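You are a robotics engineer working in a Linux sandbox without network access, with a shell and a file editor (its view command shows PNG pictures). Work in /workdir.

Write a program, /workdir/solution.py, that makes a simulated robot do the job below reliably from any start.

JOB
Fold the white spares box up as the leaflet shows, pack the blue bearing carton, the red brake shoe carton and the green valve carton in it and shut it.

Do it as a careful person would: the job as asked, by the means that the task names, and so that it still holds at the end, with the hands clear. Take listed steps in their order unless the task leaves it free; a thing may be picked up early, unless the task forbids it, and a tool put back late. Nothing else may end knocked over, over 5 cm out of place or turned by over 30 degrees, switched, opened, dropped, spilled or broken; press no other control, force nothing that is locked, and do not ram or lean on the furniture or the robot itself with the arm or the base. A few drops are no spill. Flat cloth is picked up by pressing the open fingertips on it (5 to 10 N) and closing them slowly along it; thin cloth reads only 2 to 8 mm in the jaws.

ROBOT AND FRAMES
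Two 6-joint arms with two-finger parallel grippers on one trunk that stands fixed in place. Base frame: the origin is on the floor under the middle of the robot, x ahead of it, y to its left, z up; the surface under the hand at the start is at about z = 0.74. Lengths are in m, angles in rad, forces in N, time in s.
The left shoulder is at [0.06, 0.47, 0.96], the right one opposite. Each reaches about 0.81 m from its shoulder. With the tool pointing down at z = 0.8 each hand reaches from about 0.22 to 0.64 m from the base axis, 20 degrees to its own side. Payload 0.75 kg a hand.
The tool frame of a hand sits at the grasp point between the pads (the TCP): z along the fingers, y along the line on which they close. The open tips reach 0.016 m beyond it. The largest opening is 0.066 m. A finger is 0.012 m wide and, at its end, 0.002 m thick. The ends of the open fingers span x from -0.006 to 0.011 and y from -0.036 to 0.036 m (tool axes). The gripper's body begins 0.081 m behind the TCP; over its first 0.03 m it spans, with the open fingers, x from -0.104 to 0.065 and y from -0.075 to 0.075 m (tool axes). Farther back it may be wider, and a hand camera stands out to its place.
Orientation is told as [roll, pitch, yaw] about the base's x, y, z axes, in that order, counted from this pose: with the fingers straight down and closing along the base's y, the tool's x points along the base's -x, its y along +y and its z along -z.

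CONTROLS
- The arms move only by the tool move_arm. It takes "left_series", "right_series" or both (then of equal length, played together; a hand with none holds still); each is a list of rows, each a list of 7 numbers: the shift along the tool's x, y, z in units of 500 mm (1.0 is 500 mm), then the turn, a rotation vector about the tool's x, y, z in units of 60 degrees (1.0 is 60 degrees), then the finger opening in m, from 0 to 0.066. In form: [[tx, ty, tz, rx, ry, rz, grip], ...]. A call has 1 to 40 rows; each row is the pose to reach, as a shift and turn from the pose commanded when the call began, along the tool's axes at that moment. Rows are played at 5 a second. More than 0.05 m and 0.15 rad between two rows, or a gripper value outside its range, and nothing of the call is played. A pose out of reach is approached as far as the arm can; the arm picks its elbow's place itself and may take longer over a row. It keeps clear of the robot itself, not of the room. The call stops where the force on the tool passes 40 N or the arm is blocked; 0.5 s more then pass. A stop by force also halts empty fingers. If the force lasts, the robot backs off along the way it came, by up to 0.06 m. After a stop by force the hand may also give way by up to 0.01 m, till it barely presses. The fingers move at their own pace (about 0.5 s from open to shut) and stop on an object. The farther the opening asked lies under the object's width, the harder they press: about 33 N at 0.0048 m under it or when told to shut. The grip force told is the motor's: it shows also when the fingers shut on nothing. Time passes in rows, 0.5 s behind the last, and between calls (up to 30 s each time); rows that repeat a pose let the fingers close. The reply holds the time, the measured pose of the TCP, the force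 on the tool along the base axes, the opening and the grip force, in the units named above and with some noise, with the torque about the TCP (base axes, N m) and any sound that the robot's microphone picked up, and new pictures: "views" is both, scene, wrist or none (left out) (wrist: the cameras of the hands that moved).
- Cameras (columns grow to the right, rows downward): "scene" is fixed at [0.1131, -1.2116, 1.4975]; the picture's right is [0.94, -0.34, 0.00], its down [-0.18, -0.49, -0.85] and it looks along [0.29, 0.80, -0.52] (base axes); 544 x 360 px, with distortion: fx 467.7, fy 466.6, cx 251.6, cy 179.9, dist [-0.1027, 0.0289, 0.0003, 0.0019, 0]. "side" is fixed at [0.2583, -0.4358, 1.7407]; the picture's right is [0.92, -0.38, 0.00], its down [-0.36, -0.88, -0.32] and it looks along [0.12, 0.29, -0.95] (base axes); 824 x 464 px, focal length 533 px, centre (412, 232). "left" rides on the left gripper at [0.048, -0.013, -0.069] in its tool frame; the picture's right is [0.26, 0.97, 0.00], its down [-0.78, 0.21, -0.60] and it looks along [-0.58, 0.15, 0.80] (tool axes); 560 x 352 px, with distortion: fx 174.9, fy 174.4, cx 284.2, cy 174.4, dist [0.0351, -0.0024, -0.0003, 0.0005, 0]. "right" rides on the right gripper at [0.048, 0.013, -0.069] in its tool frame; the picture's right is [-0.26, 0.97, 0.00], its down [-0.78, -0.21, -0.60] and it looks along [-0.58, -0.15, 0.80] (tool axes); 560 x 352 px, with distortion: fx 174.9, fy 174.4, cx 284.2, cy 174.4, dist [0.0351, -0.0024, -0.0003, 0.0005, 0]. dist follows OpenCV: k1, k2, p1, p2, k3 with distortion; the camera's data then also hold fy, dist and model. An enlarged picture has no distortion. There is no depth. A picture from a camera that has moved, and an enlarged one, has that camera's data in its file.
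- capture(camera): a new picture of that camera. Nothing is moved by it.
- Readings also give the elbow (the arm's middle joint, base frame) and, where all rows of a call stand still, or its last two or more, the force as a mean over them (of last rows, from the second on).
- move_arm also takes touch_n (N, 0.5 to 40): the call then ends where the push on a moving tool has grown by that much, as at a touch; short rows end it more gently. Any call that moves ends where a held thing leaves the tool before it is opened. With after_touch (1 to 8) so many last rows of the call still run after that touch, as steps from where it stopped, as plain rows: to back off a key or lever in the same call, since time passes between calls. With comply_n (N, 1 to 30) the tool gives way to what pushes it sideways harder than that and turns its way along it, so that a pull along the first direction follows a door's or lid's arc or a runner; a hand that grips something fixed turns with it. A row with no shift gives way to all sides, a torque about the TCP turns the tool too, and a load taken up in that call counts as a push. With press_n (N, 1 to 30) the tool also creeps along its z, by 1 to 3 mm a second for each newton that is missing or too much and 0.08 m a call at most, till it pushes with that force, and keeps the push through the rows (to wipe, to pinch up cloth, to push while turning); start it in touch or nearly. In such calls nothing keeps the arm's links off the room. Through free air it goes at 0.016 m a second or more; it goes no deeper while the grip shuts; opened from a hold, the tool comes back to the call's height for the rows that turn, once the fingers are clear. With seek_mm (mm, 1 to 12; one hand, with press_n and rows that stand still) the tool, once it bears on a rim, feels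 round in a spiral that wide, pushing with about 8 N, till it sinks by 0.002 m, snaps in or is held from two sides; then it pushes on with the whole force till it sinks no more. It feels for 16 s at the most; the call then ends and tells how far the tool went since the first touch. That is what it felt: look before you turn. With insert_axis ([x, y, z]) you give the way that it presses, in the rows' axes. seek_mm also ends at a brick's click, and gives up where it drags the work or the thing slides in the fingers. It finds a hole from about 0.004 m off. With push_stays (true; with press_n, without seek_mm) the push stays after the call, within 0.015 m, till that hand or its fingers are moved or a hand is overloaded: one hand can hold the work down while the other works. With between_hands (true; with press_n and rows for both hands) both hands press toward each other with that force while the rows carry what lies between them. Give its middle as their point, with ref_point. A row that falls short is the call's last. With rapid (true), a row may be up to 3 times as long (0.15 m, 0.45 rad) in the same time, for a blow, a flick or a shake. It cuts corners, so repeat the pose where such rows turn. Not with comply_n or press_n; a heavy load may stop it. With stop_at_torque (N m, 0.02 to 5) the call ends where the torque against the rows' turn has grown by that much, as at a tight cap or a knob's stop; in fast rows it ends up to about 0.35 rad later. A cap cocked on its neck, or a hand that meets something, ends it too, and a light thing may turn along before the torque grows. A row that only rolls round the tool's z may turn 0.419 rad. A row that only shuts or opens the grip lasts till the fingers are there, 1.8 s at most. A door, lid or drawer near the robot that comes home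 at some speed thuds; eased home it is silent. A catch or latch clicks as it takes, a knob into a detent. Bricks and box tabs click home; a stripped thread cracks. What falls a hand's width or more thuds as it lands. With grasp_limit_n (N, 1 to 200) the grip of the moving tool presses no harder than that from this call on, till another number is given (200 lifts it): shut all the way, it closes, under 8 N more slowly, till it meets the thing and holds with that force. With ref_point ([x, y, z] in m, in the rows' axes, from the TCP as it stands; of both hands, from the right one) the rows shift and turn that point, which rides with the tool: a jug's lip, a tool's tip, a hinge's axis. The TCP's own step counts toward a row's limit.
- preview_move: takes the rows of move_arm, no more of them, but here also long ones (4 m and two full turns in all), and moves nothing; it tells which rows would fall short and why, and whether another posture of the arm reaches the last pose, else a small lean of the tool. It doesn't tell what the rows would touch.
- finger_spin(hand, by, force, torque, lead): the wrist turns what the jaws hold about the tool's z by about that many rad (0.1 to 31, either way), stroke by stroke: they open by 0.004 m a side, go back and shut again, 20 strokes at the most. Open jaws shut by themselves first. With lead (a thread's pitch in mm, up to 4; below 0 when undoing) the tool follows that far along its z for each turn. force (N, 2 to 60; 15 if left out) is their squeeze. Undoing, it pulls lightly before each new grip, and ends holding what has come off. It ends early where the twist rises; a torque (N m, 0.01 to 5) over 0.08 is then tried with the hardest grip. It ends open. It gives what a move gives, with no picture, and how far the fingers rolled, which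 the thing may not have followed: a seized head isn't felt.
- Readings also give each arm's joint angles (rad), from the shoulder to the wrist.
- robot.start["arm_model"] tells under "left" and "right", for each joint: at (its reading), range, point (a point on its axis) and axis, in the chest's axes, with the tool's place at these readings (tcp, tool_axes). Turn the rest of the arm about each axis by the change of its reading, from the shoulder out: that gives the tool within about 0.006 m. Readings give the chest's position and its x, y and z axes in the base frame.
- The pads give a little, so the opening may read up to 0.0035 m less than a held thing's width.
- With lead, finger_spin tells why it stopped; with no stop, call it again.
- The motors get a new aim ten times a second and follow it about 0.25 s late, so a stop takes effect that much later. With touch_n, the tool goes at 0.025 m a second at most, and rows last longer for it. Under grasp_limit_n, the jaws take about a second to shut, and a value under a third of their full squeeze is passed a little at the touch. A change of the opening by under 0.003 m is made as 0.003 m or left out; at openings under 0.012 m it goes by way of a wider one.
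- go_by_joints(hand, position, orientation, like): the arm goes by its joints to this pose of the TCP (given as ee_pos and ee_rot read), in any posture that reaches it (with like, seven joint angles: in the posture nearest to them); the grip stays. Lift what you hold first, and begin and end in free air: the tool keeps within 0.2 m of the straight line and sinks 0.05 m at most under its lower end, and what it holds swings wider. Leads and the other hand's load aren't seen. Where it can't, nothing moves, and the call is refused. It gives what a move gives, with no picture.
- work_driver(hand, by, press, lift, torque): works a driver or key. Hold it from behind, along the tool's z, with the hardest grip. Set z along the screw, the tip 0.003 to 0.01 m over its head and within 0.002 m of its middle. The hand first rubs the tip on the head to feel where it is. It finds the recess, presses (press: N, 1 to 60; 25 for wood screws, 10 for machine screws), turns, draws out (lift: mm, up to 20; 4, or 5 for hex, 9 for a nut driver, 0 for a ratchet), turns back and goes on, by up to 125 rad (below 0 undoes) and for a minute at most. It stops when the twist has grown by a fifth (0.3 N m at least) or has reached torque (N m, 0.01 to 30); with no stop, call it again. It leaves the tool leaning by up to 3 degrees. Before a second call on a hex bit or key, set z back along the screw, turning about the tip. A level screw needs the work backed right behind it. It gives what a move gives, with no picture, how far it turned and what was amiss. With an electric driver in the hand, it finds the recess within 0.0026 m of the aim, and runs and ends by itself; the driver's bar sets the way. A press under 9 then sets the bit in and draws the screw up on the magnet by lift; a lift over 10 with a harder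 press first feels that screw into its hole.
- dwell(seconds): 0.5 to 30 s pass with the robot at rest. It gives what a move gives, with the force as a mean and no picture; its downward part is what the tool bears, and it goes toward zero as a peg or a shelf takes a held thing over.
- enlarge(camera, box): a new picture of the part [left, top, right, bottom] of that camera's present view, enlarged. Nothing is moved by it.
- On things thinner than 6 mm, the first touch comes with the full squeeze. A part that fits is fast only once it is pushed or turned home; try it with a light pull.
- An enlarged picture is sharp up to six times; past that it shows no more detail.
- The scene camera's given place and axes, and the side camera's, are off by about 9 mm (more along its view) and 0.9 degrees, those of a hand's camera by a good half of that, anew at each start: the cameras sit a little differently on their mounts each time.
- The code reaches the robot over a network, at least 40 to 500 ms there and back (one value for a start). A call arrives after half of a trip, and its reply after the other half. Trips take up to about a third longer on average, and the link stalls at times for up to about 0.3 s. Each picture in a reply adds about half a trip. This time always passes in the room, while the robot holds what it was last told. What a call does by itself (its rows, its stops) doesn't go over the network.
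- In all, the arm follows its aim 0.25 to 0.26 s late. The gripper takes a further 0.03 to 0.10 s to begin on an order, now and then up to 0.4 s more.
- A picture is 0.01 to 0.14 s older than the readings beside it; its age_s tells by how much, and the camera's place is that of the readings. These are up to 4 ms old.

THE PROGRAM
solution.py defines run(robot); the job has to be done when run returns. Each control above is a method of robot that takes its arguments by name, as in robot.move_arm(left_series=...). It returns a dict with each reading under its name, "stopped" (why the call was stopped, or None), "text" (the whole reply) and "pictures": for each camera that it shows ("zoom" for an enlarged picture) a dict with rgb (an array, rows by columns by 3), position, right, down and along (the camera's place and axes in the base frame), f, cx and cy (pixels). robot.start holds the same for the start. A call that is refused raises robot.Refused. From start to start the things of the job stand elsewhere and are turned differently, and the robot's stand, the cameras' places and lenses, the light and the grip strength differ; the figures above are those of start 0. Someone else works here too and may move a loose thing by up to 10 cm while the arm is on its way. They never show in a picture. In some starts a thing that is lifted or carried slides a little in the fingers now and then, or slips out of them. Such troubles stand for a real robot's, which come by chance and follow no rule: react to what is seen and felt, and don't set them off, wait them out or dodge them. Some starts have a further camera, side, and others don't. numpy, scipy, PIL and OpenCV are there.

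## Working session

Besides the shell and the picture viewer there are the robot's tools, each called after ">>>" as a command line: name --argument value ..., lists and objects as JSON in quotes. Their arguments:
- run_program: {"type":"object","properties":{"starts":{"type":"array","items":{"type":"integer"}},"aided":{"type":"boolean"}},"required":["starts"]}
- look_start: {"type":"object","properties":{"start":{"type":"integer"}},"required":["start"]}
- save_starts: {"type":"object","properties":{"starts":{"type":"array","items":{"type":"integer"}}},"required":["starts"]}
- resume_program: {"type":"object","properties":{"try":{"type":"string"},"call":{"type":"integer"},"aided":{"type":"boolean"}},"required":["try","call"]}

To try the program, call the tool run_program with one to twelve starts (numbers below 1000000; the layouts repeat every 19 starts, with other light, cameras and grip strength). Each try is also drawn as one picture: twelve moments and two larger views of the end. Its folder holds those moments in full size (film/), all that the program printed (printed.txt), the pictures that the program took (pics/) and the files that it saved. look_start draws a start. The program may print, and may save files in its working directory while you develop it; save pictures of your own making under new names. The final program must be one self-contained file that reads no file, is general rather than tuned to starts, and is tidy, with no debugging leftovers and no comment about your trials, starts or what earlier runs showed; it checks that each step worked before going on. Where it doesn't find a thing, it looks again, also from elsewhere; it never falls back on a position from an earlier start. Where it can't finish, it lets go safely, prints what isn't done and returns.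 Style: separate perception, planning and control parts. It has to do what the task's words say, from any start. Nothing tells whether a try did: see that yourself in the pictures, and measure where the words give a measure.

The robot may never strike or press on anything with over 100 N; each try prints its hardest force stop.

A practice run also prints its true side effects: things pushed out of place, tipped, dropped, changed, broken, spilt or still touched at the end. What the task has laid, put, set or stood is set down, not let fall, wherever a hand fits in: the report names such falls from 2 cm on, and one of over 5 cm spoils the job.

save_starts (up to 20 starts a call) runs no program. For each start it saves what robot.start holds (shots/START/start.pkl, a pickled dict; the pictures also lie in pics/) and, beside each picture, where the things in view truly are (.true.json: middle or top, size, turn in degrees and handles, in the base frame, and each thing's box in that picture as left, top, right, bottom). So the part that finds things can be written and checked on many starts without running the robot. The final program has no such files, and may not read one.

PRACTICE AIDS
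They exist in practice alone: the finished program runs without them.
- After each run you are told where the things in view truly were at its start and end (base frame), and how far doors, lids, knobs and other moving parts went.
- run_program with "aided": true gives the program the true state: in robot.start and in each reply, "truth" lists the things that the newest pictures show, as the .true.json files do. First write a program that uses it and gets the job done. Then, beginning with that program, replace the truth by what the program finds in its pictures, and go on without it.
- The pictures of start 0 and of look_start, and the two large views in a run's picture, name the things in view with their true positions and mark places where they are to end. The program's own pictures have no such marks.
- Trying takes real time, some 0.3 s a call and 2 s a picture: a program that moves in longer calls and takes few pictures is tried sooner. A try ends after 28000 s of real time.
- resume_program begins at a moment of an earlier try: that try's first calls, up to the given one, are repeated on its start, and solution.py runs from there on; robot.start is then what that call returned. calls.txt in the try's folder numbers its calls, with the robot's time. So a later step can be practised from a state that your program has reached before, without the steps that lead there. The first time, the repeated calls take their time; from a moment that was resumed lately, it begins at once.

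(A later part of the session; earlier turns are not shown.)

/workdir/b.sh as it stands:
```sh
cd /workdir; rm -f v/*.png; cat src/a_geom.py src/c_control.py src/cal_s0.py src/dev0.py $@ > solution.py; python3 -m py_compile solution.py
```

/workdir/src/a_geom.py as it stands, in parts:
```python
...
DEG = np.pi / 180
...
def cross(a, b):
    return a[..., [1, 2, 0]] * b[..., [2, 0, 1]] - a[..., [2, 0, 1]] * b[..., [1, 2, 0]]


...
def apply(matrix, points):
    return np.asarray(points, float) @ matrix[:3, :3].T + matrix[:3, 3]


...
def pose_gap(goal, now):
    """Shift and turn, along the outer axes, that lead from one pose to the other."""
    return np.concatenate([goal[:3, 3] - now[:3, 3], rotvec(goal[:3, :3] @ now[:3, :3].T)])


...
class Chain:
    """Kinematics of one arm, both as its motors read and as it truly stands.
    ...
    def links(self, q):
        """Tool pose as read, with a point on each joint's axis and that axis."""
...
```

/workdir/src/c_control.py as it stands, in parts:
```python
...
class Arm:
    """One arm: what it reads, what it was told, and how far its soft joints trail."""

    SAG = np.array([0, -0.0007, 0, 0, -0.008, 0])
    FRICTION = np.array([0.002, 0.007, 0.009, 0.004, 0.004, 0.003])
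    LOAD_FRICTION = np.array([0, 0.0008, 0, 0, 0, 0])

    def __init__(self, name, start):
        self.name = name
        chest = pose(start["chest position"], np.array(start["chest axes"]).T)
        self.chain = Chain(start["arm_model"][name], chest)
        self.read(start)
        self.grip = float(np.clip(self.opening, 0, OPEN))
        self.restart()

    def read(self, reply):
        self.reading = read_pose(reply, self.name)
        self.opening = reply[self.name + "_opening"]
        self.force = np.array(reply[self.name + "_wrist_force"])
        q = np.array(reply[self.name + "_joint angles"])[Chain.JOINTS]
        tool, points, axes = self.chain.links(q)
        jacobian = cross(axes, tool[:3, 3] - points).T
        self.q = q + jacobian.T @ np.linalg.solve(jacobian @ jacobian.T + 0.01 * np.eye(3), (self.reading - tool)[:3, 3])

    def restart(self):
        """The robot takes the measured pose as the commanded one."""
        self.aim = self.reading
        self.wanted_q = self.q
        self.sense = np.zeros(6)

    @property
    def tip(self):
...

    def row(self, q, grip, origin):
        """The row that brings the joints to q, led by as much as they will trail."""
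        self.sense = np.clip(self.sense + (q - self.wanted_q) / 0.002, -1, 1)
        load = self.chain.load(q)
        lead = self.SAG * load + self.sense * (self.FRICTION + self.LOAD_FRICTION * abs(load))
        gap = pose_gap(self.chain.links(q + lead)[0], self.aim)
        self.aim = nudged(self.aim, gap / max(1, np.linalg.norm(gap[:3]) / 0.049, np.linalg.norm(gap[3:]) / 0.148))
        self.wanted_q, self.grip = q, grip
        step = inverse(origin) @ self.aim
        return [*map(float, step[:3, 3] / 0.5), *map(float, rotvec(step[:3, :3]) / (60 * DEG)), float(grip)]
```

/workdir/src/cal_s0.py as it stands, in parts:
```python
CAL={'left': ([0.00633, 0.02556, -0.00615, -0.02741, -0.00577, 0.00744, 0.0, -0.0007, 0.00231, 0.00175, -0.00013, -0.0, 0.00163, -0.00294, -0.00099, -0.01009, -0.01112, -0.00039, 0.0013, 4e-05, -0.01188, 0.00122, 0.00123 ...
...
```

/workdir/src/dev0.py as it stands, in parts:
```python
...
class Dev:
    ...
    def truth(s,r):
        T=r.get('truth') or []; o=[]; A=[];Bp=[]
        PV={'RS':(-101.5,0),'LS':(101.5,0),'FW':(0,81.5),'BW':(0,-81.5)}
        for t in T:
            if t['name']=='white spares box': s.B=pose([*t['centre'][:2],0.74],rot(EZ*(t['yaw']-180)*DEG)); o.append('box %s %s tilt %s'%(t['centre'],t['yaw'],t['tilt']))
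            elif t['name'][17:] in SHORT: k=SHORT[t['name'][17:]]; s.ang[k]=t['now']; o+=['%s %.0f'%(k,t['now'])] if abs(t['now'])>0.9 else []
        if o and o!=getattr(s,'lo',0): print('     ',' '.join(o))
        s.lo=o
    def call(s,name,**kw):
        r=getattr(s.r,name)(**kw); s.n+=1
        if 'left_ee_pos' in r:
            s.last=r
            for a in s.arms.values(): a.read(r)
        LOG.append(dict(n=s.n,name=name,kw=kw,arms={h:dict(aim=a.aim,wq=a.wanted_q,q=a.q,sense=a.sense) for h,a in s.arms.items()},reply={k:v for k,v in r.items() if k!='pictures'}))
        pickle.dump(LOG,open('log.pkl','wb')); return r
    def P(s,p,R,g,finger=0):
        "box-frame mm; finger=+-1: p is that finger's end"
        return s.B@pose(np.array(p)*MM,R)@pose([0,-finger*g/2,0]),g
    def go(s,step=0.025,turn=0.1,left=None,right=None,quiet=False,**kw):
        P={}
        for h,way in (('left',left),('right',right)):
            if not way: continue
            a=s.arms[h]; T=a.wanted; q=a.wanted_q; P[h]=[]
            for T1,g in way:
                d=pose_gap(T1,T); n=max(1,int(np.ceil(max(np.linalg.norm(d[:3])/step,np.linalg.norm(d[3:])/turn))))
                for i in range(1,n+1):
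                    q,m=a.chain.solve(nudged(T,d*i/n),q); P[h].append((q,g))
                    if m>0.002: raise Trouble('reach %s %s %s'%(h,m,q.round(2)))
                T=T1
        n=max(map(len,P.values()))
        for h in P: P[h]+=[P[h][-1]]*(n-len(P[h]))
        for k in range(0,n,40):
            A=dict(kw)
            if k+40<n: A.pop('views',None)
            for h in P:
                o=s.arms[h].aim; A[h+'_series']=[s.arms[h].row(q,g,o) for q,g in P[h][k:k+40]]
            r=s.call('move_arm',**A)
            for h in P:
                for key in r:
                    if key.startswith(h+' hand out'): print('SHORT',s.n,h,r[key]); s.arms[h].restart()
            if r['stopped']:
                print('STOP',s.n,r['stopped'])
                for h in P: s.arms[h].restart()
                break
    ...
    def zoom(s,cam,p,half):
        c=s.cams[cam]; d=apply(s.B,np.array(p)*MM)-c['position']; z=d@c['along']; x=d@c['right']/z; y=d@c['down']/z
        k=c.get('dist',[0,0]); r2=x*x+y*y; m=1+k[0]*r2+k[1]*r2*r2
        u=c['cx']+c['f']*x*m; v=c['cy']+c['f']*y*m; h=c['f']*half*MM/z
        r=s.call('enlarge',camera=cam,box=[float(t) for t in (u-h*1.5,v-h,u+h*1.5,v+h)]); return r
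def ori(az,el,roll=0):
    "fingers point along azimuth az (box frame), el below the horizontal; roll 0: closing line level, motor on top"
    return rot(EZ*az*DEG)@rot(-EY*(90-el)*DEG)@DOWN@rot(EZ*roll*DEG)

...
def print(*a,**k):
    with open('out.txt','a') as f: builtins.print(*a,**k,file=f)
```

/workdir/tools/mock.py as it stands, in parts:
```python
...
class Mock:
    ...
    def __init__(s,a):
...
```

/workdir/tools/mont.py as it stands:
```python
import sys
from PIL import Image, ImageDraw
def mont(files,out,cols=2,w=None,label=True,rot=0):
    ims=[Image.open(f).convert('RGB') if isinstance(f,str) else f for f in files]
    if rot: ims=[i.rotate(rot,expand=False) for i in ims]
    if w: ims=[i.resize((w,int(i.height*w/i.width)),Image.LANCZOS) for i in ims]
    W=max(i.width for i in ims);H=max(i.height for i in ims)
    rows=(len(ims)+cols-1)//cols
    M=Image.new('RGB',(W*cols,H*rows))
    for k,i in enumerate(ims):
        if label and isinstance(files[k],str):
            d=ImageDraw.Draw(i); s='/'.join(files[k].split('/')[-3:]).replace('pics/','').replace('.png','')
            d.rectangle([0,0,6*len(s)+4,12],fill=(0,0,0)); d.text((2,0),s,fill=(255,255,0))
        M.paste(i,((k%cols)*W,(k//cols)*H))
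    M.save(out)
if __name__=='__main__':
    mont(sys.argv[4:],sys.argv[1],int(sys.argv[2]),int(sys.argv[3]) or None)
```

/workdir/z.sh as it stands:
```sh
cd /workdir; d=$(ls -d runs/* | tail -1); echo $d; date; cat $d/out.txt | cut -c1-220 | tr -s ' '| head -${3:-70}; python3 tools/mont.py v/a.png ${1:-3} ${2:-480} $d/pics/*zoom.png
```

View /workdir/v/a.png

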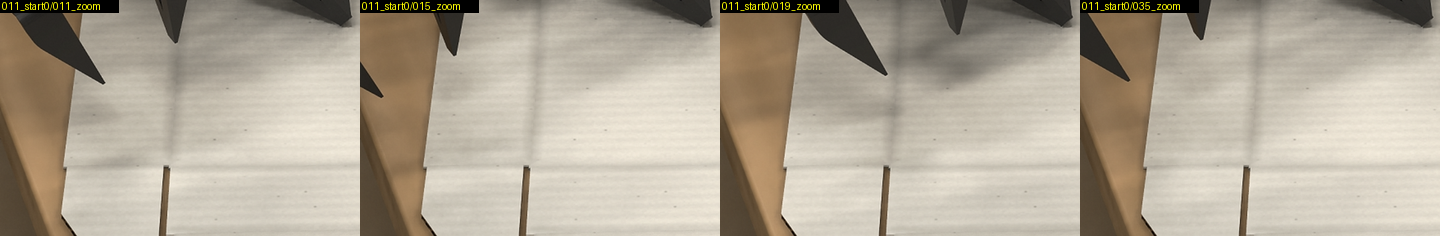

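```bash
cd /workdir; python3 - <<'E'
s=open('src/c_control.py').read()
s=s.replace("""    def row(self, q, grip, origin):
        \"\"\"The row that brings the joints to q, led by as much as they will trail.\"\"\"""","""    def row(self, q, grip, push, origin):
        \"\"\"The row that brings the joints to q and the tip to push, led by as much as they will trail.\"\"\"""")
s=s.replace("""        gap = pose_gap(self.chain.links(q + lead)[0], self.aim)""","""        tool, points, axes = self.chain.links(q)
        lead += cross(axes, apply(tool, Chain.TIP) - points) @ push / self.STIFFNESS
        gap = pose_gap(self.chain.links(q + lead)[0], self.aim)""")
s=s.replace("self.wanted_q, self.grip = q, grip","self.wanted_q, self.grip, self.push = q, grip, push")
s=s.replace("        self.sense = np.zeros(6)\n","        self.sense = np.zeros(6)\n        self.push = np.zeros(3)\n")
s=s.replace("    def __init__(self, name, start):","    STIFFNESS = np.array([50.0, 280.0, 240.0, 80.0, 45.0, 12.0])\n\n    def __init__(self, name, start):").replace("0, 0, 0])\n\n    STIFF","0, 0, 0])\n    STIFF")
open('src/c_control.py','w').write(s)
s=open('src/dev0.py').read()
s=s.replace("def P(s,p,R,g,finger=0):","def P(s,p,R,g,finger=0,F=(0,0,0)):").replace("0]),g\n","0]),g,s.B[:3,:3]@np.array(F,float)\n")
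s=s.replace("q=a.wanted_q; P[h]=[]","q=a.wanted_q; F=a.push; P[h]=[]").replace("for T1,g in way:","for T1,g,F1 in way:")
s=s.replace("np.linalg.norm(d[3:])/turn))))","np.linalg.norm(d[3:])/turn,np.linalg.norm(F1-F)/1.5))))").replace("P[h].append((q,g))","P[h].append((q,g,F+(F1-F)*i/n))").replace("                T=T1\n","                T=T1; F=F1\n")
s=s.replace("row(q,g,o) for q,g in","row(q,g,F,o) for q,g,F in")
open('src/dev0.py','w').write(s)
E
cat > exp/e4.py <<'E'
def run(robot):
    b=Dev(robot,CAL); P=b.P; G=0.04
    R=ori(10,72,75); f=1 if R[2,1]<0 else -1; b.fing={'right':f}
    L=ori(-40,42,0); Y=-55
    def arc(a,r): return [-101.5-r*np.cos(a*DEG),Y,1.3+r*np.sin(a*DEG)]
    def rad(a,N,T=0): return [N*np.cos(a*DEG)+T*np.sin(a*DEG),0,-N*np.sin(a*DEG)+T*np.cos(a*DEG)]
    b.go(right=[P([-165,Y,120],R,G,f),P([-165,Y,15],R,G,f)])
    b.go(left=[P([-50,150,200],L,0),P([-15,45,60],L,0),P([-15,45,15],L,0)])
    b.go(left=[P([-15,45,5],L,0),P([-15,45,5],L,0,F=[0,0,-12])],step=0.004)
    for N in (4,8,12):
        print('N',N)
        b.go(right=[P([-162,Y,10],R,G,f),P([-160,Y,0],R,G,f),P([-153.5,Y,0],R,G,f),P([-153.5,Y,0],R,G,f,rad(0,N))],step=0.003)
        for a0 in (0,6,12):
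            b.go(right=[P(arc(a0+a,52),R,G,f,rad(a0+a,N)) for a in (2,4,6)],step=0.003)
        b.call('enlarge',camera='right',box=[180,80,380,200]); b.truth(b.call('capture',camera='scene'))
        if b.ang['RS']>3: break
    else: return
    for a0 in (18,33):
        b.go(right=[P(arc(a0+a,52),R,G,f,rad(a0+a,N)) for a in (5,10,15)],step=0.003)
    b.call('enlarge',camera='right',box=[180,80,380,200]);b.zoom('scene',[-120,-40,20],60)
    b.go(right=[P([-175,Y,30],R,G,f)],step=0.005)
    b.truth(b.call('dwell',seconds=5))
    b.go(right=[P([-170,Y,0],R,G,f),P([-148,Y,0],R,G,f),P([-145,Y,15],R,G,f)],step=0.004)
    b.go(right=[P([-125,Y,30],R,G,f),P([-103,Y,38],R,G,f)],step=0.004)
    b.zoom('scene',[-120,-40,20],60)
    b.go(right=[P([-160,Y,38],R,G,f)],step=0.008)
    for x in (-88,-75,-62):
        b.go(right=[P([x,Y,38 if x<-70 else 28],R,G,f)],step=0.006)
        b.go(right=[P([-103,Y,40],R,G,f),P([-160,Y,40],R,G,f)],step=0.008)
        b.truth(b.call('dwell',seconds=3))
    b.zoom('scene',[-120,-40,20],60)
    for i in range(3): b.truth(b.call('dwell',seconds=10))
E
sh b.sh exp/e4.py; python3 tools/mock.py
```

```text
mock ok 40.5
```

>>> run_program --starts '[0]' --aided true

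```text
start 0: the program ran to its end; ended at 45 s after 21 calls; force stops 0; side effects: spares is still touched; picture: runs/012_start0/film.png
truly, at the start (base frame, m): white spares box middle [0.474, -0.168, 0.741], turned 163.0 degrees; blue bearing carton middle [0.361, 0.139, 0.749], turned 21.0 degrees; white spares box inside top [0.473, -0.17, 0.743], turned 163.0 degrees; red brake shoe carton middle [0.565, 0.133, 0.749], turned 143.0 degrees; green valve carton middle [0.342, 0.055, 0.749], turned 156.0 degrees; grey hip guide middle [0.385, 0.272, 0.781], turned -90.0 degrees; white spares box right back ear middle [0.32, -0.233, 0.741], turned to 0.0 degrees (shut 90.0, open 0.0); white spares box right side middle [0.352, -0.13, 0.741], turned to 0.0 degrees (shut 90.0, open 0.0); white spares box back wall middle [0.442, -0.272, 0.741], turned to -0.0 degrees (shut 90.0, open 0.0); white spares box right lid wing middle [0.298, -0.338, 0.741], turned to 0.0 degrees (shut 90.0, open 0.0); white spares box right front ear middle [0.383, -0.028, 0.741], turned to -0.0 degrees (shut 90.0, open 0.0); white spares box lid middle [0.412, -0.37, 0.741], turned to 0.0 degrees (shut 90.0, open 0.0); green foam cell middle [0.36, 0.345, 0.768], turned -88.0 degrees; white spares box front wall middle [0.506, -0.065, 0.741], turned to -0.0 degrees (shut 90.0, open 0.0); grey hip guide middle [0.53, 0.272, 0.781], turned -90.0 degrees; yellow foam cell middle [0.443, 0.345, 0.762], turned -88.0 degrees
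truly, at the end (base frame, m): white spares box middle [0.474, -0.168, 0.741], turned 163.0 degrees; blue bearing carton middle [0.361, 0.139, 0.749], turned 21.0 degrees; white spares box inside top [0.473, -0.17, 0.743], turned 163.0 degrees; red brake shoe carton middle [0.565, 0.133, 0.749], turned 143.0 degrees; green valve carton middle [0.342, 0.055, 0.749], turned 156.0 degrees; white spares box front wall middle [0.506, -0.065, 0.741], turned to 0.0 degrees (shut 90.0, open 0.0); white spares box right back ear middle [0.32, -0.233, 0.742], turned to 0.0 degrees (shut 90.0, open 0.0); white spares box right side middle [0.352, -0.13, 0.741], turned to 0.0 degrees (shut 90.0, open 0.0); white spares box wall top middle [0.515, -0.036, 0.742], turned to -0.0 degrees (shut 90.0, open 0.0); white spares box right front ear middle [0.383, -0.028, 0.742], turned to 0.0 degrees (shut 90.0, open 0.0); white spares box inner wall middle [0.523, -0.008, 0.742], turned to -0.0 degrees (shut 90.0, open 0.0); white spares box back wall middle [0.442, -0.272, 0.741], turned to 0.0 degrees (shut 90.0, open 0.0); white spares box right lid wing middle [0.298, -0.339, 0.741], turned to 0.0 degrees (shut 90.0, open 0.0); white spares box left side middle [0.596, -0.206, 0.741], turned to 0.0 degrees (shut 90.0, open 0.0); white spares box left front ear middle [0.628, -0.103, 0.741], turned to 0.0 degrees (shut 90.0, open 0.0); white spares box lid middle [0.412, -0.37, 0.742], turned to -0.0 degrees (shut 90.0, open 0.0)
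truly, parts that move: white spares box right back ear turns from 90 (shut) to 0 (open) degrees: 0 at the start, 0 to 0 on the way, 0 at the end; white spares box right side turns from 90 (shut) to 0 (open) degrees: 0 at the start, 0 to 0 on the way, 0 at the end; white spares box back wall turns from 90 (shut) to 0 (open) degrees: -0 at the start, -0 to -0 on the way, 0 at the end; white spares box right lid wing turns from 90 (shut) to 0 (open) degrees: 0 at the start, 0 to 0 on the way, 0 at the end; white spares box right front ear turns from 90 (shut) to 0 (open) degrees: -0 at the start, -0 to -0 on the way, 0 at the end; white spares box lid turns from 90 (shut) to 0 (open) degrees: 0 at the start, 0 to 0 on the way, -0 at the end; white spares box front wall turns from 90 (shut) to 0 (open) degrees: -0 at the start, -0 to -0 on the way, 0 at the end; white spares box wall top turns from 90 (shut) to 0 (open) degrees: -0 at the start, -0 to -0 on the way, -0 at the end
```

```bash
cd /workdir; sh z.sh 4 360 70
```

```text
runs/012_start0
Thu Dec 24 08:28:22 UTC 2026
 box [0.474, -0.168, 0.741] 163.0 tilt 0
1 r t5 [-164.5 -55.1 16.9] err [0.5 0. 1.9] F [-0. 2. 3.] g 0.04
2 l t10 [-15. 45.3 11.9] err [ 0. 0.3 -3.1] F [-14. 9. 5.] g 0.0
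3 l t14 [-14.7 43.6 5. ] err [ 0.3 -1.4 0. ] F [-3. 2. 16.] g 0.0
N 4
4 r t17 [-148.4 -52.8 2. ] err [5.4 2. 2.2] F [-5. -4. 5.] g 0.0403
5 r t19 [-140.7 -56.7 9.7] err [12.7 -2.1 3.1] F [-0. 2. -8.] g 0.04
6 r t20 [-140.4 -57.2 14.1] err [12.2 -2.6 2.1] F [ 2. 2. -8.] g 0.04
7 r t22 [-140.4 -57.6 18.1] err [10.8 -3.1 0.8] F [-1. 0. -8.] g 0.04
N 8
10 r t28 [-131.1 -61.5 2.5] err [22.8 -7.6 2.7] F [-3. -4. 3.] g 0.04
11 r t29 [-129.6 -60.9 11.3] err [24. -6.8 4.8] F [ 2. 4. -7.] g 0.04
12 r t31 [-129.1 -61.3 14.3] err [23.6 -7.1 2.5] F [ 1. 2. -8.] g 0.04
13 r t32 [-128.9 -61.6 19.5] err [22.4 -7.5 2.5] F [ 1. 3. -8.] g 0.04
N 12
16 r t39 [-119.9 -65.9 3. ] err [ 34.1 -12.3 3.3] F [-2. -5. 2.] g 0.04
17 r t40 [-119.5 -66.1 9.4] err [ 34.3 -12.5 2.9] F [ 0. 1. -9.] g 0.04
18 r t42 [-119.5 -66. 14.5] err [ 33.4 -12.4 2.6] F [ 0. 2. -8.] g 0.04
19 r t44 [-118.8 -65.5 20.3] err [ 32.7 -11.9 3.2] F [ 1. 3. -7.] g 0.04
```

View /workdir/v/a.png

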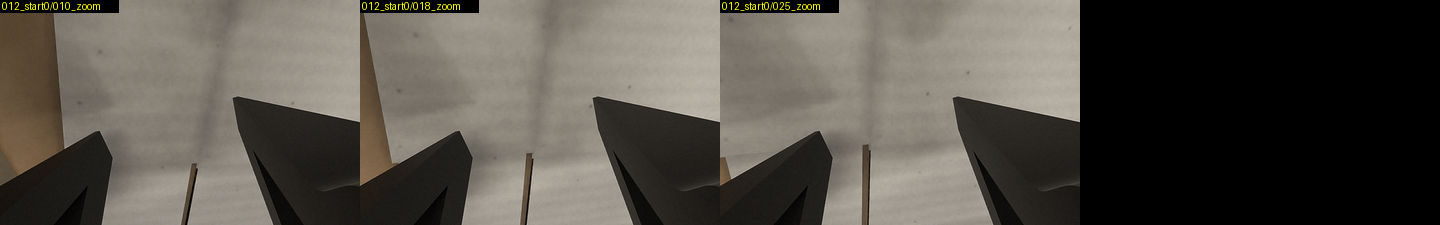

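```bash
cd /workdir; python3 - <<'E'
s=open('exp/e4.py').read()
s=s.replace("b.go(right=[P([-162,Y,10],R,G,f),P([-160,Y,0],R,G,f),P([-153.5,Y,0],R,G,f),P([-153.5,Y,0],R,G,f,rad(0,N))],step=0.003)",
"b.go(right=[P([-162,Y,10],R,G,f),P([-160,Y,0],R,G,f),P([-160,Y,0],R,G,f,[0,0,-4])],step=0.003)\n        b.go(right=[P([-153.5,Y,0],R,G,f,[0,0,-4]),P([-153.5,Y,0],R,G,f,rad(0,N,-4))],step=0.003)\n        b.call('enlarge',camera='right',box=[180,130,260,180])")
open('exp/e4.py','w').write(s)
E
sh b.sh exp/e4.py; python3 tools/mock.py
```

```text
mock ok 45.6
```

>>> run_program --starts '[0]' --aided true

```text
start 0: the program ran to its end; ended at 54 s after 27 calls; force stops 0; side effects: spares is still touched; picture: runs/013_start0/film.png
truly, at the start (base frame, m): white spares box middle [0.474, -0.168, 0.741], turned 163.0 degrees; blue bearing carton middle [0.361, 0.139, 0.749], turned 21.0 degrees; white spares box inside top [0.473, -0.17, 0.743], turned 163.0 degrees; red brake shoe carton middle [0.565, 0.133, 0.749], turned 143.0 degrees; green valve carton middle [0.342, 0.055, 0.749], turned 156.0 degrees; grey hip guide middle [0.385, 0.272, 0.781], turned -90.0 degrees; white spares box right back ear middle [0.32, -0.233, 0.741], turned to 0.0 degrees (shut 90.0, open 0.0); white spares box right side middle [0.352, -0.13, 0.741], turned to 0.0 degrees (shut 90.0, open 0.0); white spares box back wall middle [0.442, -0.272, 0.741], turned to -0.0 degrees (shut 90.0, open 0.0); white spares box right lid wing middle [0.298, -0.338, 0.741], turned to 0.0 degrees (shut 90.0, open 0.0); white spares box right front ear middle [0.383, -0.028, 0.741], turned to -0.0 degrees (shut 90.0, open 0.0); white spares box lid middle [0.412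, -0.37, 0.741], turned to 0.0 degrees (shut 90.0, open 0.0); green foam cell middle [0.36, 0.345, 0.768], turned -88.0 degrees; white spares box front wall middle [0.506, -0.065, 0.741], turned to -0.0 degrees (shut 90.0, open 0.0); grey hip guide middle [0.53, 0.272, 0.781], turned -90.0 degrees; yellow foam cell middle [0.443, 0.345, 0.762], turned -88.0 degrees
truly, at the end (base frame, m): white spares box middle [0.502, -0.163, 0.741], turned 176.0 degrees; blue bearing carton middle [0.361, 0.139, 0.749], turned 21.0 degrees; white spares box inside top [0.502, -0.165, 0.743], turned 176.0 degrees; red brake shoe carton middle [0.565, 0.133, 0.749], turned 143.0 degrees; green valve carton middle [0.342, 0.055, 0.749], turned 156.0 degrees; white spares box right back ear middle [0.367, -0.262, 0.742], turned to 0.1 degrees (shut 90.0, open 0.0); white spares box front wall middle [0.51, -0.055, 0.742], turned to 0.0 degrees (shut 90.0, open 0.0); white spares box right side middle [0.374, -0.154, 0.742], turned to 1.0 degrees (shut 90.0, open 0.0); white spares box wall top middle [0.512, -0.026, 0.742], turned to -0.0 degrees (shut 90.0, open 0.0); white spares box right front ear middle [0.382, -0.047, 0.742], turned to 0.1 degrees (shut 90.0, open 0.0); white spares box inner wall middle [0.514, 0.004, 0.742], turned to -0.0 degrees (shut 90.0, open 0.0); white spares box back wall middle [0.494, -0.271, 0.741], turned to 0.0 degrees (shut 90.0, open 0.0); white spares box right lid wing middle [0.37, -0.369, 0.742], turned to 0.1 degrees (shut 90.0, open 0.0); white spares box left side middle [0.63, -0.172, 0.742], turned to 0.2 degrees (shut 90.0, open 0.0); white spares box left front ear middle [0.637, -0.065, 0.742], turned to 0.1 degrees (shut 90.0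, open 0.0); white spares box lid middle [0.487, -0.374, 0.742], turned to -0.0 degrees (shut 90.0, open 0.0)
truly, parts that move: white spares box right back ear turns from 90 (shut) to 0 (open) degrees: 0 at the start, 0 to 0.1 on the way, 0.1 at the end; white spares box right side turns from 90 (shut) to 0 (open) degrees: 0 at the start, 0 to 1 on the way, 1 at the end; white spares box back wall turns from 90 (shut) to 0 (open) degrees: -0 at the start, -0 to -0 on the way, 0 at the end; white spares box right lid wing turns from 90 (shut) to 0 (open) degrees: 0 at the start, 0 to 0.1 on the way, 0.1 at the end; white spares box right front ear turns from 90 (shut) to 0 (open) degrees: -0 at the start, -0 to 0.1 on the way, 0.1 at the end; white spares box lid turns from 90 (shut) to 0 (open) degrees: 0 at the start, 0 to 0 on the way, -0 at the end; white spares box front wall turns from 90 (shut) to 0 (open) degrees: -0 at the start, -0 to 0.1 on the way, 0 at the end; white spares box wall top turns from 90 (shut) to 0 (open) degrees: -0 at the start, -0 to -0 on the way, -0 at the end
```

```bash
cd /workdir; sh z.sh 4 360 70
```

```text
runs/013_start0
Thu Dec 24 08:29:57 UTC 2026
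 box [0.474, -0.168, 0.741] 163.0 tilt 0
1 r t5 [-164.4 -55. 16.9] err [0.5 0.1 2. ] F [-0. 2. 4.] g 0.04
2 l t10 [-16.1 45.1 12.2] err [-1.1 0.1 -2.8] F [-15. 9. 5.] g 0.0
3 l t14 [-15.3 43.3 5.1] err [-0.3 -1.7 0.1] F [-9. 8. 18.] g 0.0
N 4
4 r t16 [-157.3 -53. -0.5] err [ 2.7 1.9 -0.4] F [-2. -5. 4.] g 0.04
5 r t19 [-152.9 -53.7 -0.6] err [ 1. 1.3 -0.5] F [-9. -7. 4.] g 0.0406
 box [0.475, -0.168, 0.741] 163.0 tilt 0
7 r t21 [-140.1 -57.8 8.1] err [13.3 -3.3 1.4] F [-0. -1. -7.] g 0.04
 box [0.476, -0.168, 0.741] 164.0 tilt 0
8 r t23 [-141.5 -58.6 13.6] err [11.1 -4.2 1.5] F [ 3. 7. -8.] g 0.04
9 r t24 [-139.2 -58.8 18.8] err [11.9 -4.2 1.6] F [-0. -0. -8.] g 0.04
N 8
12 r t29 [-158.8 -55.6 -0.7] err [ 1.1 -0.6 -0.7] F [-3. -7. 7.] g 0.0398
13 r t32 [-143.5 -58.1 -0.6] err [10.6 -3.6 -0.4] F [-8. -8. 4.] g 0.0406
 box [0.483, -0.168, 0.741] 167.0 tilt 0
15 r t34 [-134.4 -67.1 7.2] err [ 19.2 -12.9 0.5] F [ 0. 2. -8.] g 0.04
 box [0.486, -0.167, 0.741] 169.0 tilt 0
16 r t36 [-133.7 -65.7 12.9] err [ 19. -11.5 0.9] F [ 2. 2. -8.] g 0.04
17 r t38 [-131.7 -63.4 18.5] err [19.6 -9.2 1.2] F [ 0. 0. -8.] g 0.04
N 12
20 r t42 [-158.3 -53.7 0.1] err [1.6 1.3 0.2] F [-3. -3. 4.] g 0.04
21 r t46 [-133.6 -63.5 0.8] err [20.6 -9.5 1. ] F [-10. -7. 3.] g 0.0406
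 box [0.499, -0.164, 0.741] 175.0 tilt 0
23 r t49 [-128. -68.1 11.6] err [ 25.6 -14.3 5.4] F [ 4. 4. -8.] g 0.04
 box [0.502, -0.163, 0.741] 176.0 tilt 0 RS 1
24 r t51 [-127.5 -65.7 17.3] err [ 25.2 -11.8 5.7] F [-0. 0. -7.] g 0.04
25 r t52 [-127.7 -66.6 20.7] err [ 23.6 -12.6 3.8] F [-1. -0. -8.] g 0.04
```

View /workdir/v/a.png

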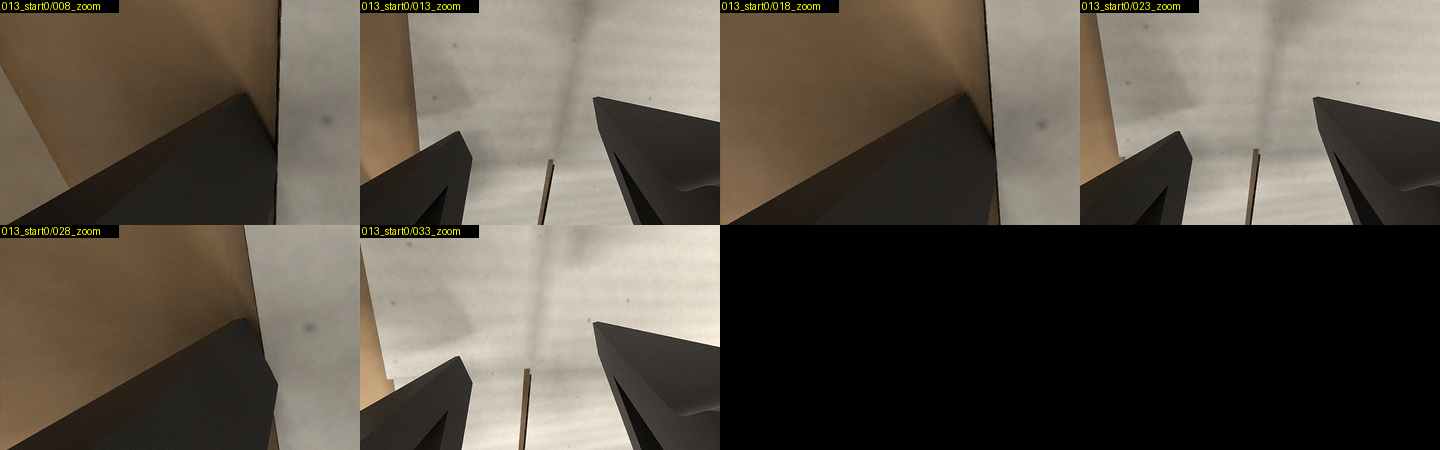

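```bash
cd /workdir && ls -la . src exp tools && cat b.sh z.sh && cat src/a_geom.py
```

```text
.:
total 76
drwxr-xr-x 11 agent agent  4096 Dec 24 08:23 .
drwxr-xr-x 22 root  root   4096 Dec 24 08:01 ..
drwxr-xr-x  2 agent agent  4096 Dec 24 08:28 __pycache__
-rw-r--r--  1 agent agent   141 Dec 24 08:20 b.sh
drwxr-xr-x  2 agent agent  4096 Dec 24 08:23 exp
-rw-r--r--  1 agent agent    64 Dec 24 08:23 out.txt
drwxr-xr-x  2 agent agent  4096 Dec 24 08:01 pics
drwxr-xr-x 13 agent agent  4096 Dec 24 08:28 runs
drwxr-xr-x 41 agent agent  4096 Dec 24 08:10 shots
-rw-r--r--  1 agent agent 17114 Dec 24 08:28 solution.py
drwxr-xr-x  2 agent agent  4096 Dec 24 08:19 src
drwxr-xr-x  3 agent agent  4096 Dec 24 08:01 start0
drwxr-xr-x  2 agent agent  4096 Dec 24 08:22 tools
drwxr-xr-x  2 agent agent  4096 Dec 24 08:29 v
-rw-r--r--  1 agent agent   181 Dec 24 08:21 z.sh

exp:
total 24
drwxr-xr-x  2 agent agent 4096 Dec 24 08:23 .
drwxr-xr-x 11 agent agent 4096 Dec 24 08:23 ..
-rw-r--r--  1 agent agent 1176 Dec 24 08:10 e1.py
-rw-r--r--  1 agent agent 1568 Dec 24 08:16 e2.py
-rw-r--r--  1 agent agent  932 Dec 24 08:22 e3.py
-rw-r--r--  1 agent agent 1952 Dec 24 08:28 e4.py

src:
total 36
drwxr-xr-x  2 agent agent 4096 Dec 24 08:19 .
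drwxr-xr-x 11 agent agent 4096 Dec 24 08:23 ..
-rw-r--r--  1 agent agent 5481 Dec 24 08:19 a_geom.py
-rw-r--r--  1 agent agent 3023 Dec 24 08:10 base0.py
-rw-r--r--  1 agent agent 2806 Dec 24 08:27 c_control.py
-rw-r--r--  1 agent agent 2547 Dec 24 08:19 cal_s0.py
-rw-r--r--  1 agent agent 4328 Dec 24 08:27 dev0.py

tools:
total 44
drwxr-xr-x  2 agent agent 4096 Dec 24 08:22 .
drwxr-xr-x 11 agent agent 4096 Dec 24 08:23 ..
-rw-r--r--  1 agent agent 5068 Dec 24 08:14 cal0.py
-rw-r--r--  1 agent agent 2357 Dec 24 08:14 cal1.py
-rw-r--r--  1 agent agent  859 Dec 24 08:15 cal2.py
-rw-r--r--  1 agent agent  851 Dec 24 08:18 cal3.py
-rw-r--r--  1 agent agent 1749 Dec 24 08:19 mkcal0.py
-rw-r--r--  1 agent agent 2133 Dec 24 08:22 mock.py
-rw-r--r--  1 agent agent  891 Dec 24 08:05 mont.py
-rw-r--r--  1 agent agent  247 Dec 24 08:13 rect.py
cd /workdir; rm -f v/*.png; cat src/a_geom.py src/c_control.py src/cal_s0.py src/dev0.py $@ > solution.py; python3 -m py_compile solution.py
cd /workdir; d=$(ls -d runs/* | tail -1); echo $d; date; cat $d/out.txt | cut -c1-220 | tr -s ' '| head -${3:-70}; python3 tools/mont.py v/a.png ${1:-3} ${2:-480} $d/pics/*zoom.png
"""Fold the white spares box, pack the three cartons into it and shut it."""
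import cv2
import numpy as np
from scipy.ndimage import map_coordinates
from scipy.optimize import least_squares

# ======================================================================================
# Geometry
# ======================================================================================

EX, EY, EZ = np.eye(3)
HANDS = ("left", "right")
MM = 0.001
DEG = np.pi / 180
OPEN = 0.066


class Trouble(Exception):
    """A step cannot be carried out."""


def unit(v):
    v = np.asarray(v, float)
    return v / np.linalg.norm(v)


def cross(a, b):
    return a[..., [1, 2, 0]] * b[..., [2, 0, 1]] - a[..., [2, 0, 1]] * b[..., [1, 2, 0]]


def rot(vector):
    """Rotation matrix of a rotation vector."""
    return cv2.Rodrigues(np.asarray(vector, float))[0]


def rotvec(matrix):
    skew = np.array([matrix[2, 1] - matrix[1, 2], matrix[0, 2] - matrix[2, 0], matrix[1, 0] - matrix[0, 1]]) / 2
    if np.trace(matrix) > 2.9999:
        return skew
    return cv2.Rodrigues(np.ascontiguousarray(matrix))[0].ravel()


def pose(position=(0, 0, 0), rotation=None):
    matrix = np.eye(4)
    matrix[:3, 3] = position
    if rotation is not None:
        matrix[:3, :3] = rotation
    return matrix


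def inverse(matrix):
    return pose(-matrix[:3, :3].T @ matrix[:3, 3], matrix[:3, :3].T)


def apply(matrix, points):
    return np.asarray(points, float) @ matrix[:3, :3].T + matrix[:3, 3]


def turn_about(point, vector):
    """The motion that turns by a rotation vector about a point."""
    rotation = rot(vector)
    return pose(point - rotation @ point, rotation)


def pose_gap(goal, now):
    """Shift and turn, along the outer axes, that lead from one pose to the other."""
    return np.concatenate([goal[:3, 3] - now[:3, 3], rotvec(goal[:3, :3] @ now[:3, :3].T)])


def nudged(matrix, gap):
    return pose(matrix[:3, 3] + gap[:3], rot(gap[3:]) @ matrix[:3, :3])


def orthonormal(matrix):
    u, _, v = np.linalg.svd(matrix)
    return u @ v


def tool_axes(along, closing):
    """Tool orientation from the direction of the fingers and, roughly, the line they close on."""
    z = unit(along)
    y = unit(closing - z * (z @ closing))
    return np.column_stack([cross(y, z), y, z])


def wrap(angle):
    return (angle + np.pi) % (2 * np.pi) - np.pi


class Chain:
    """Kinematics of one arm, both as its motors read and as it truly stands.

    The true pose is that of the tip frame: tool axes, midway between the ends of the fingers.
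    `errors` holds joint offsets, sag under gravity, the shift and turn of the foot, and the
    shift and turn of the camera on its mount.
    """

    JOINTS = [0, 1, 3, 4, 5, 6]
    TIP = np.array([0.0025, 0.0, 0.016])
    SPREAD = np.r_[[0.04] * 6, [1e-6, 0.002, 0.004, 0.01, 0.01, 1e-6], [0.005] * 3, [0.01] * 3, [0.006] * 3, [0.01] * 3]

    def __init__(self, model, chest):
        self.rest = np.array(model["at"])[self.JOINTS]
        self.limits = np.array(model["range"])[self.JOINTS]
        self.points = apply(chest, np.array(model["point"])[self.JOINTS])
        self.axes = np.array([unit(chest[:3, :3] @ a) for a in np.array(model["axis"])[self.JOINTS]])
        self.tool = chest @ pose(model["tcp"], orthonormal(np.array(model["tool_axes"]).T))
        self.errors = np.zeros(len(self.SPREAD))
        self.tip = self.TIP.copy()

    def links(self, q):
        """Tool pose as read, with a point on each joint's axis and that axis."""
        rotation, shift = np.eye(3), np.zeros(3)
        points, axes = np.empty((6, 3)), np.empty((6, 3))
        for j, change in enumerate(q - self.rest):
            points[j], axes[j] = rotation @ self.points[j] + shift, rotation @ self.axes[j]
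            rotation = rotation @ rot(self.axes[j] * change)
            shift = points[j] - rotation @ self.points[j]
        return pose(shift, rotation) @ self.tool, points, axes

    def load(self, q):
        """Torque of gravity on each joint."""
        tool, points, axes = self.links(q)
        masses = ((0.8, (points[1] + points[2]) / 2, 2), (0.8, (points[2] + points[4]) / 2, 3),
                  (1.0, apply(tool, [0, 0, -0.12]), 6))
        torque = np.zeros(6)
        for mass, centre, borne_by in masses:
            lever = centre - points[:borne_by]
            torque[:borne_by] += 9.8 * mass * (axes[:borne_by, 1] * lever[:, 0] - axes[:borne_by, 0] * lever[:, 1])
        return torque

    def true_tool(self, q, errors, load=None):
        load = self.load(q) if load is None else load
        foot = pose(errors[12:15]) @ turn_about(self.points[0], errors[15:18])
        return foot @ self.links(q + errors[:6] + errors[6:12] * load)[0]

    def tip_pose(self, q):
        return self.true_tool(q, self.errors) @ pose(self.tip)

    def solve(self, goal, q):
        """Joint readings near q at which the tip frame truly is at the goal, and the miss left."""
        for _ in range(25):
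            now = self.tip_pose(q)
            gap = pose_gap(goal, now)
            miss = np.linalg.norm(gap[:3]) + 0.1 * np.linalg.norm(gap[3:])
            if miss < 1e-4:
                break
            _, points, axes = self.links(q)
            jacobian = np.vstack([cross(axes, now[:3, 3] - points).T, axes.T])
            step = np.linalg.solve(jacobian.T @ jacobian + 2e-5 * np.eye(6), jacobian.T @ gap)
            q = np.clip(q + step / max(1.0, abs(step).max() / 0.5), *self.limits.T)
        return q, miss
```

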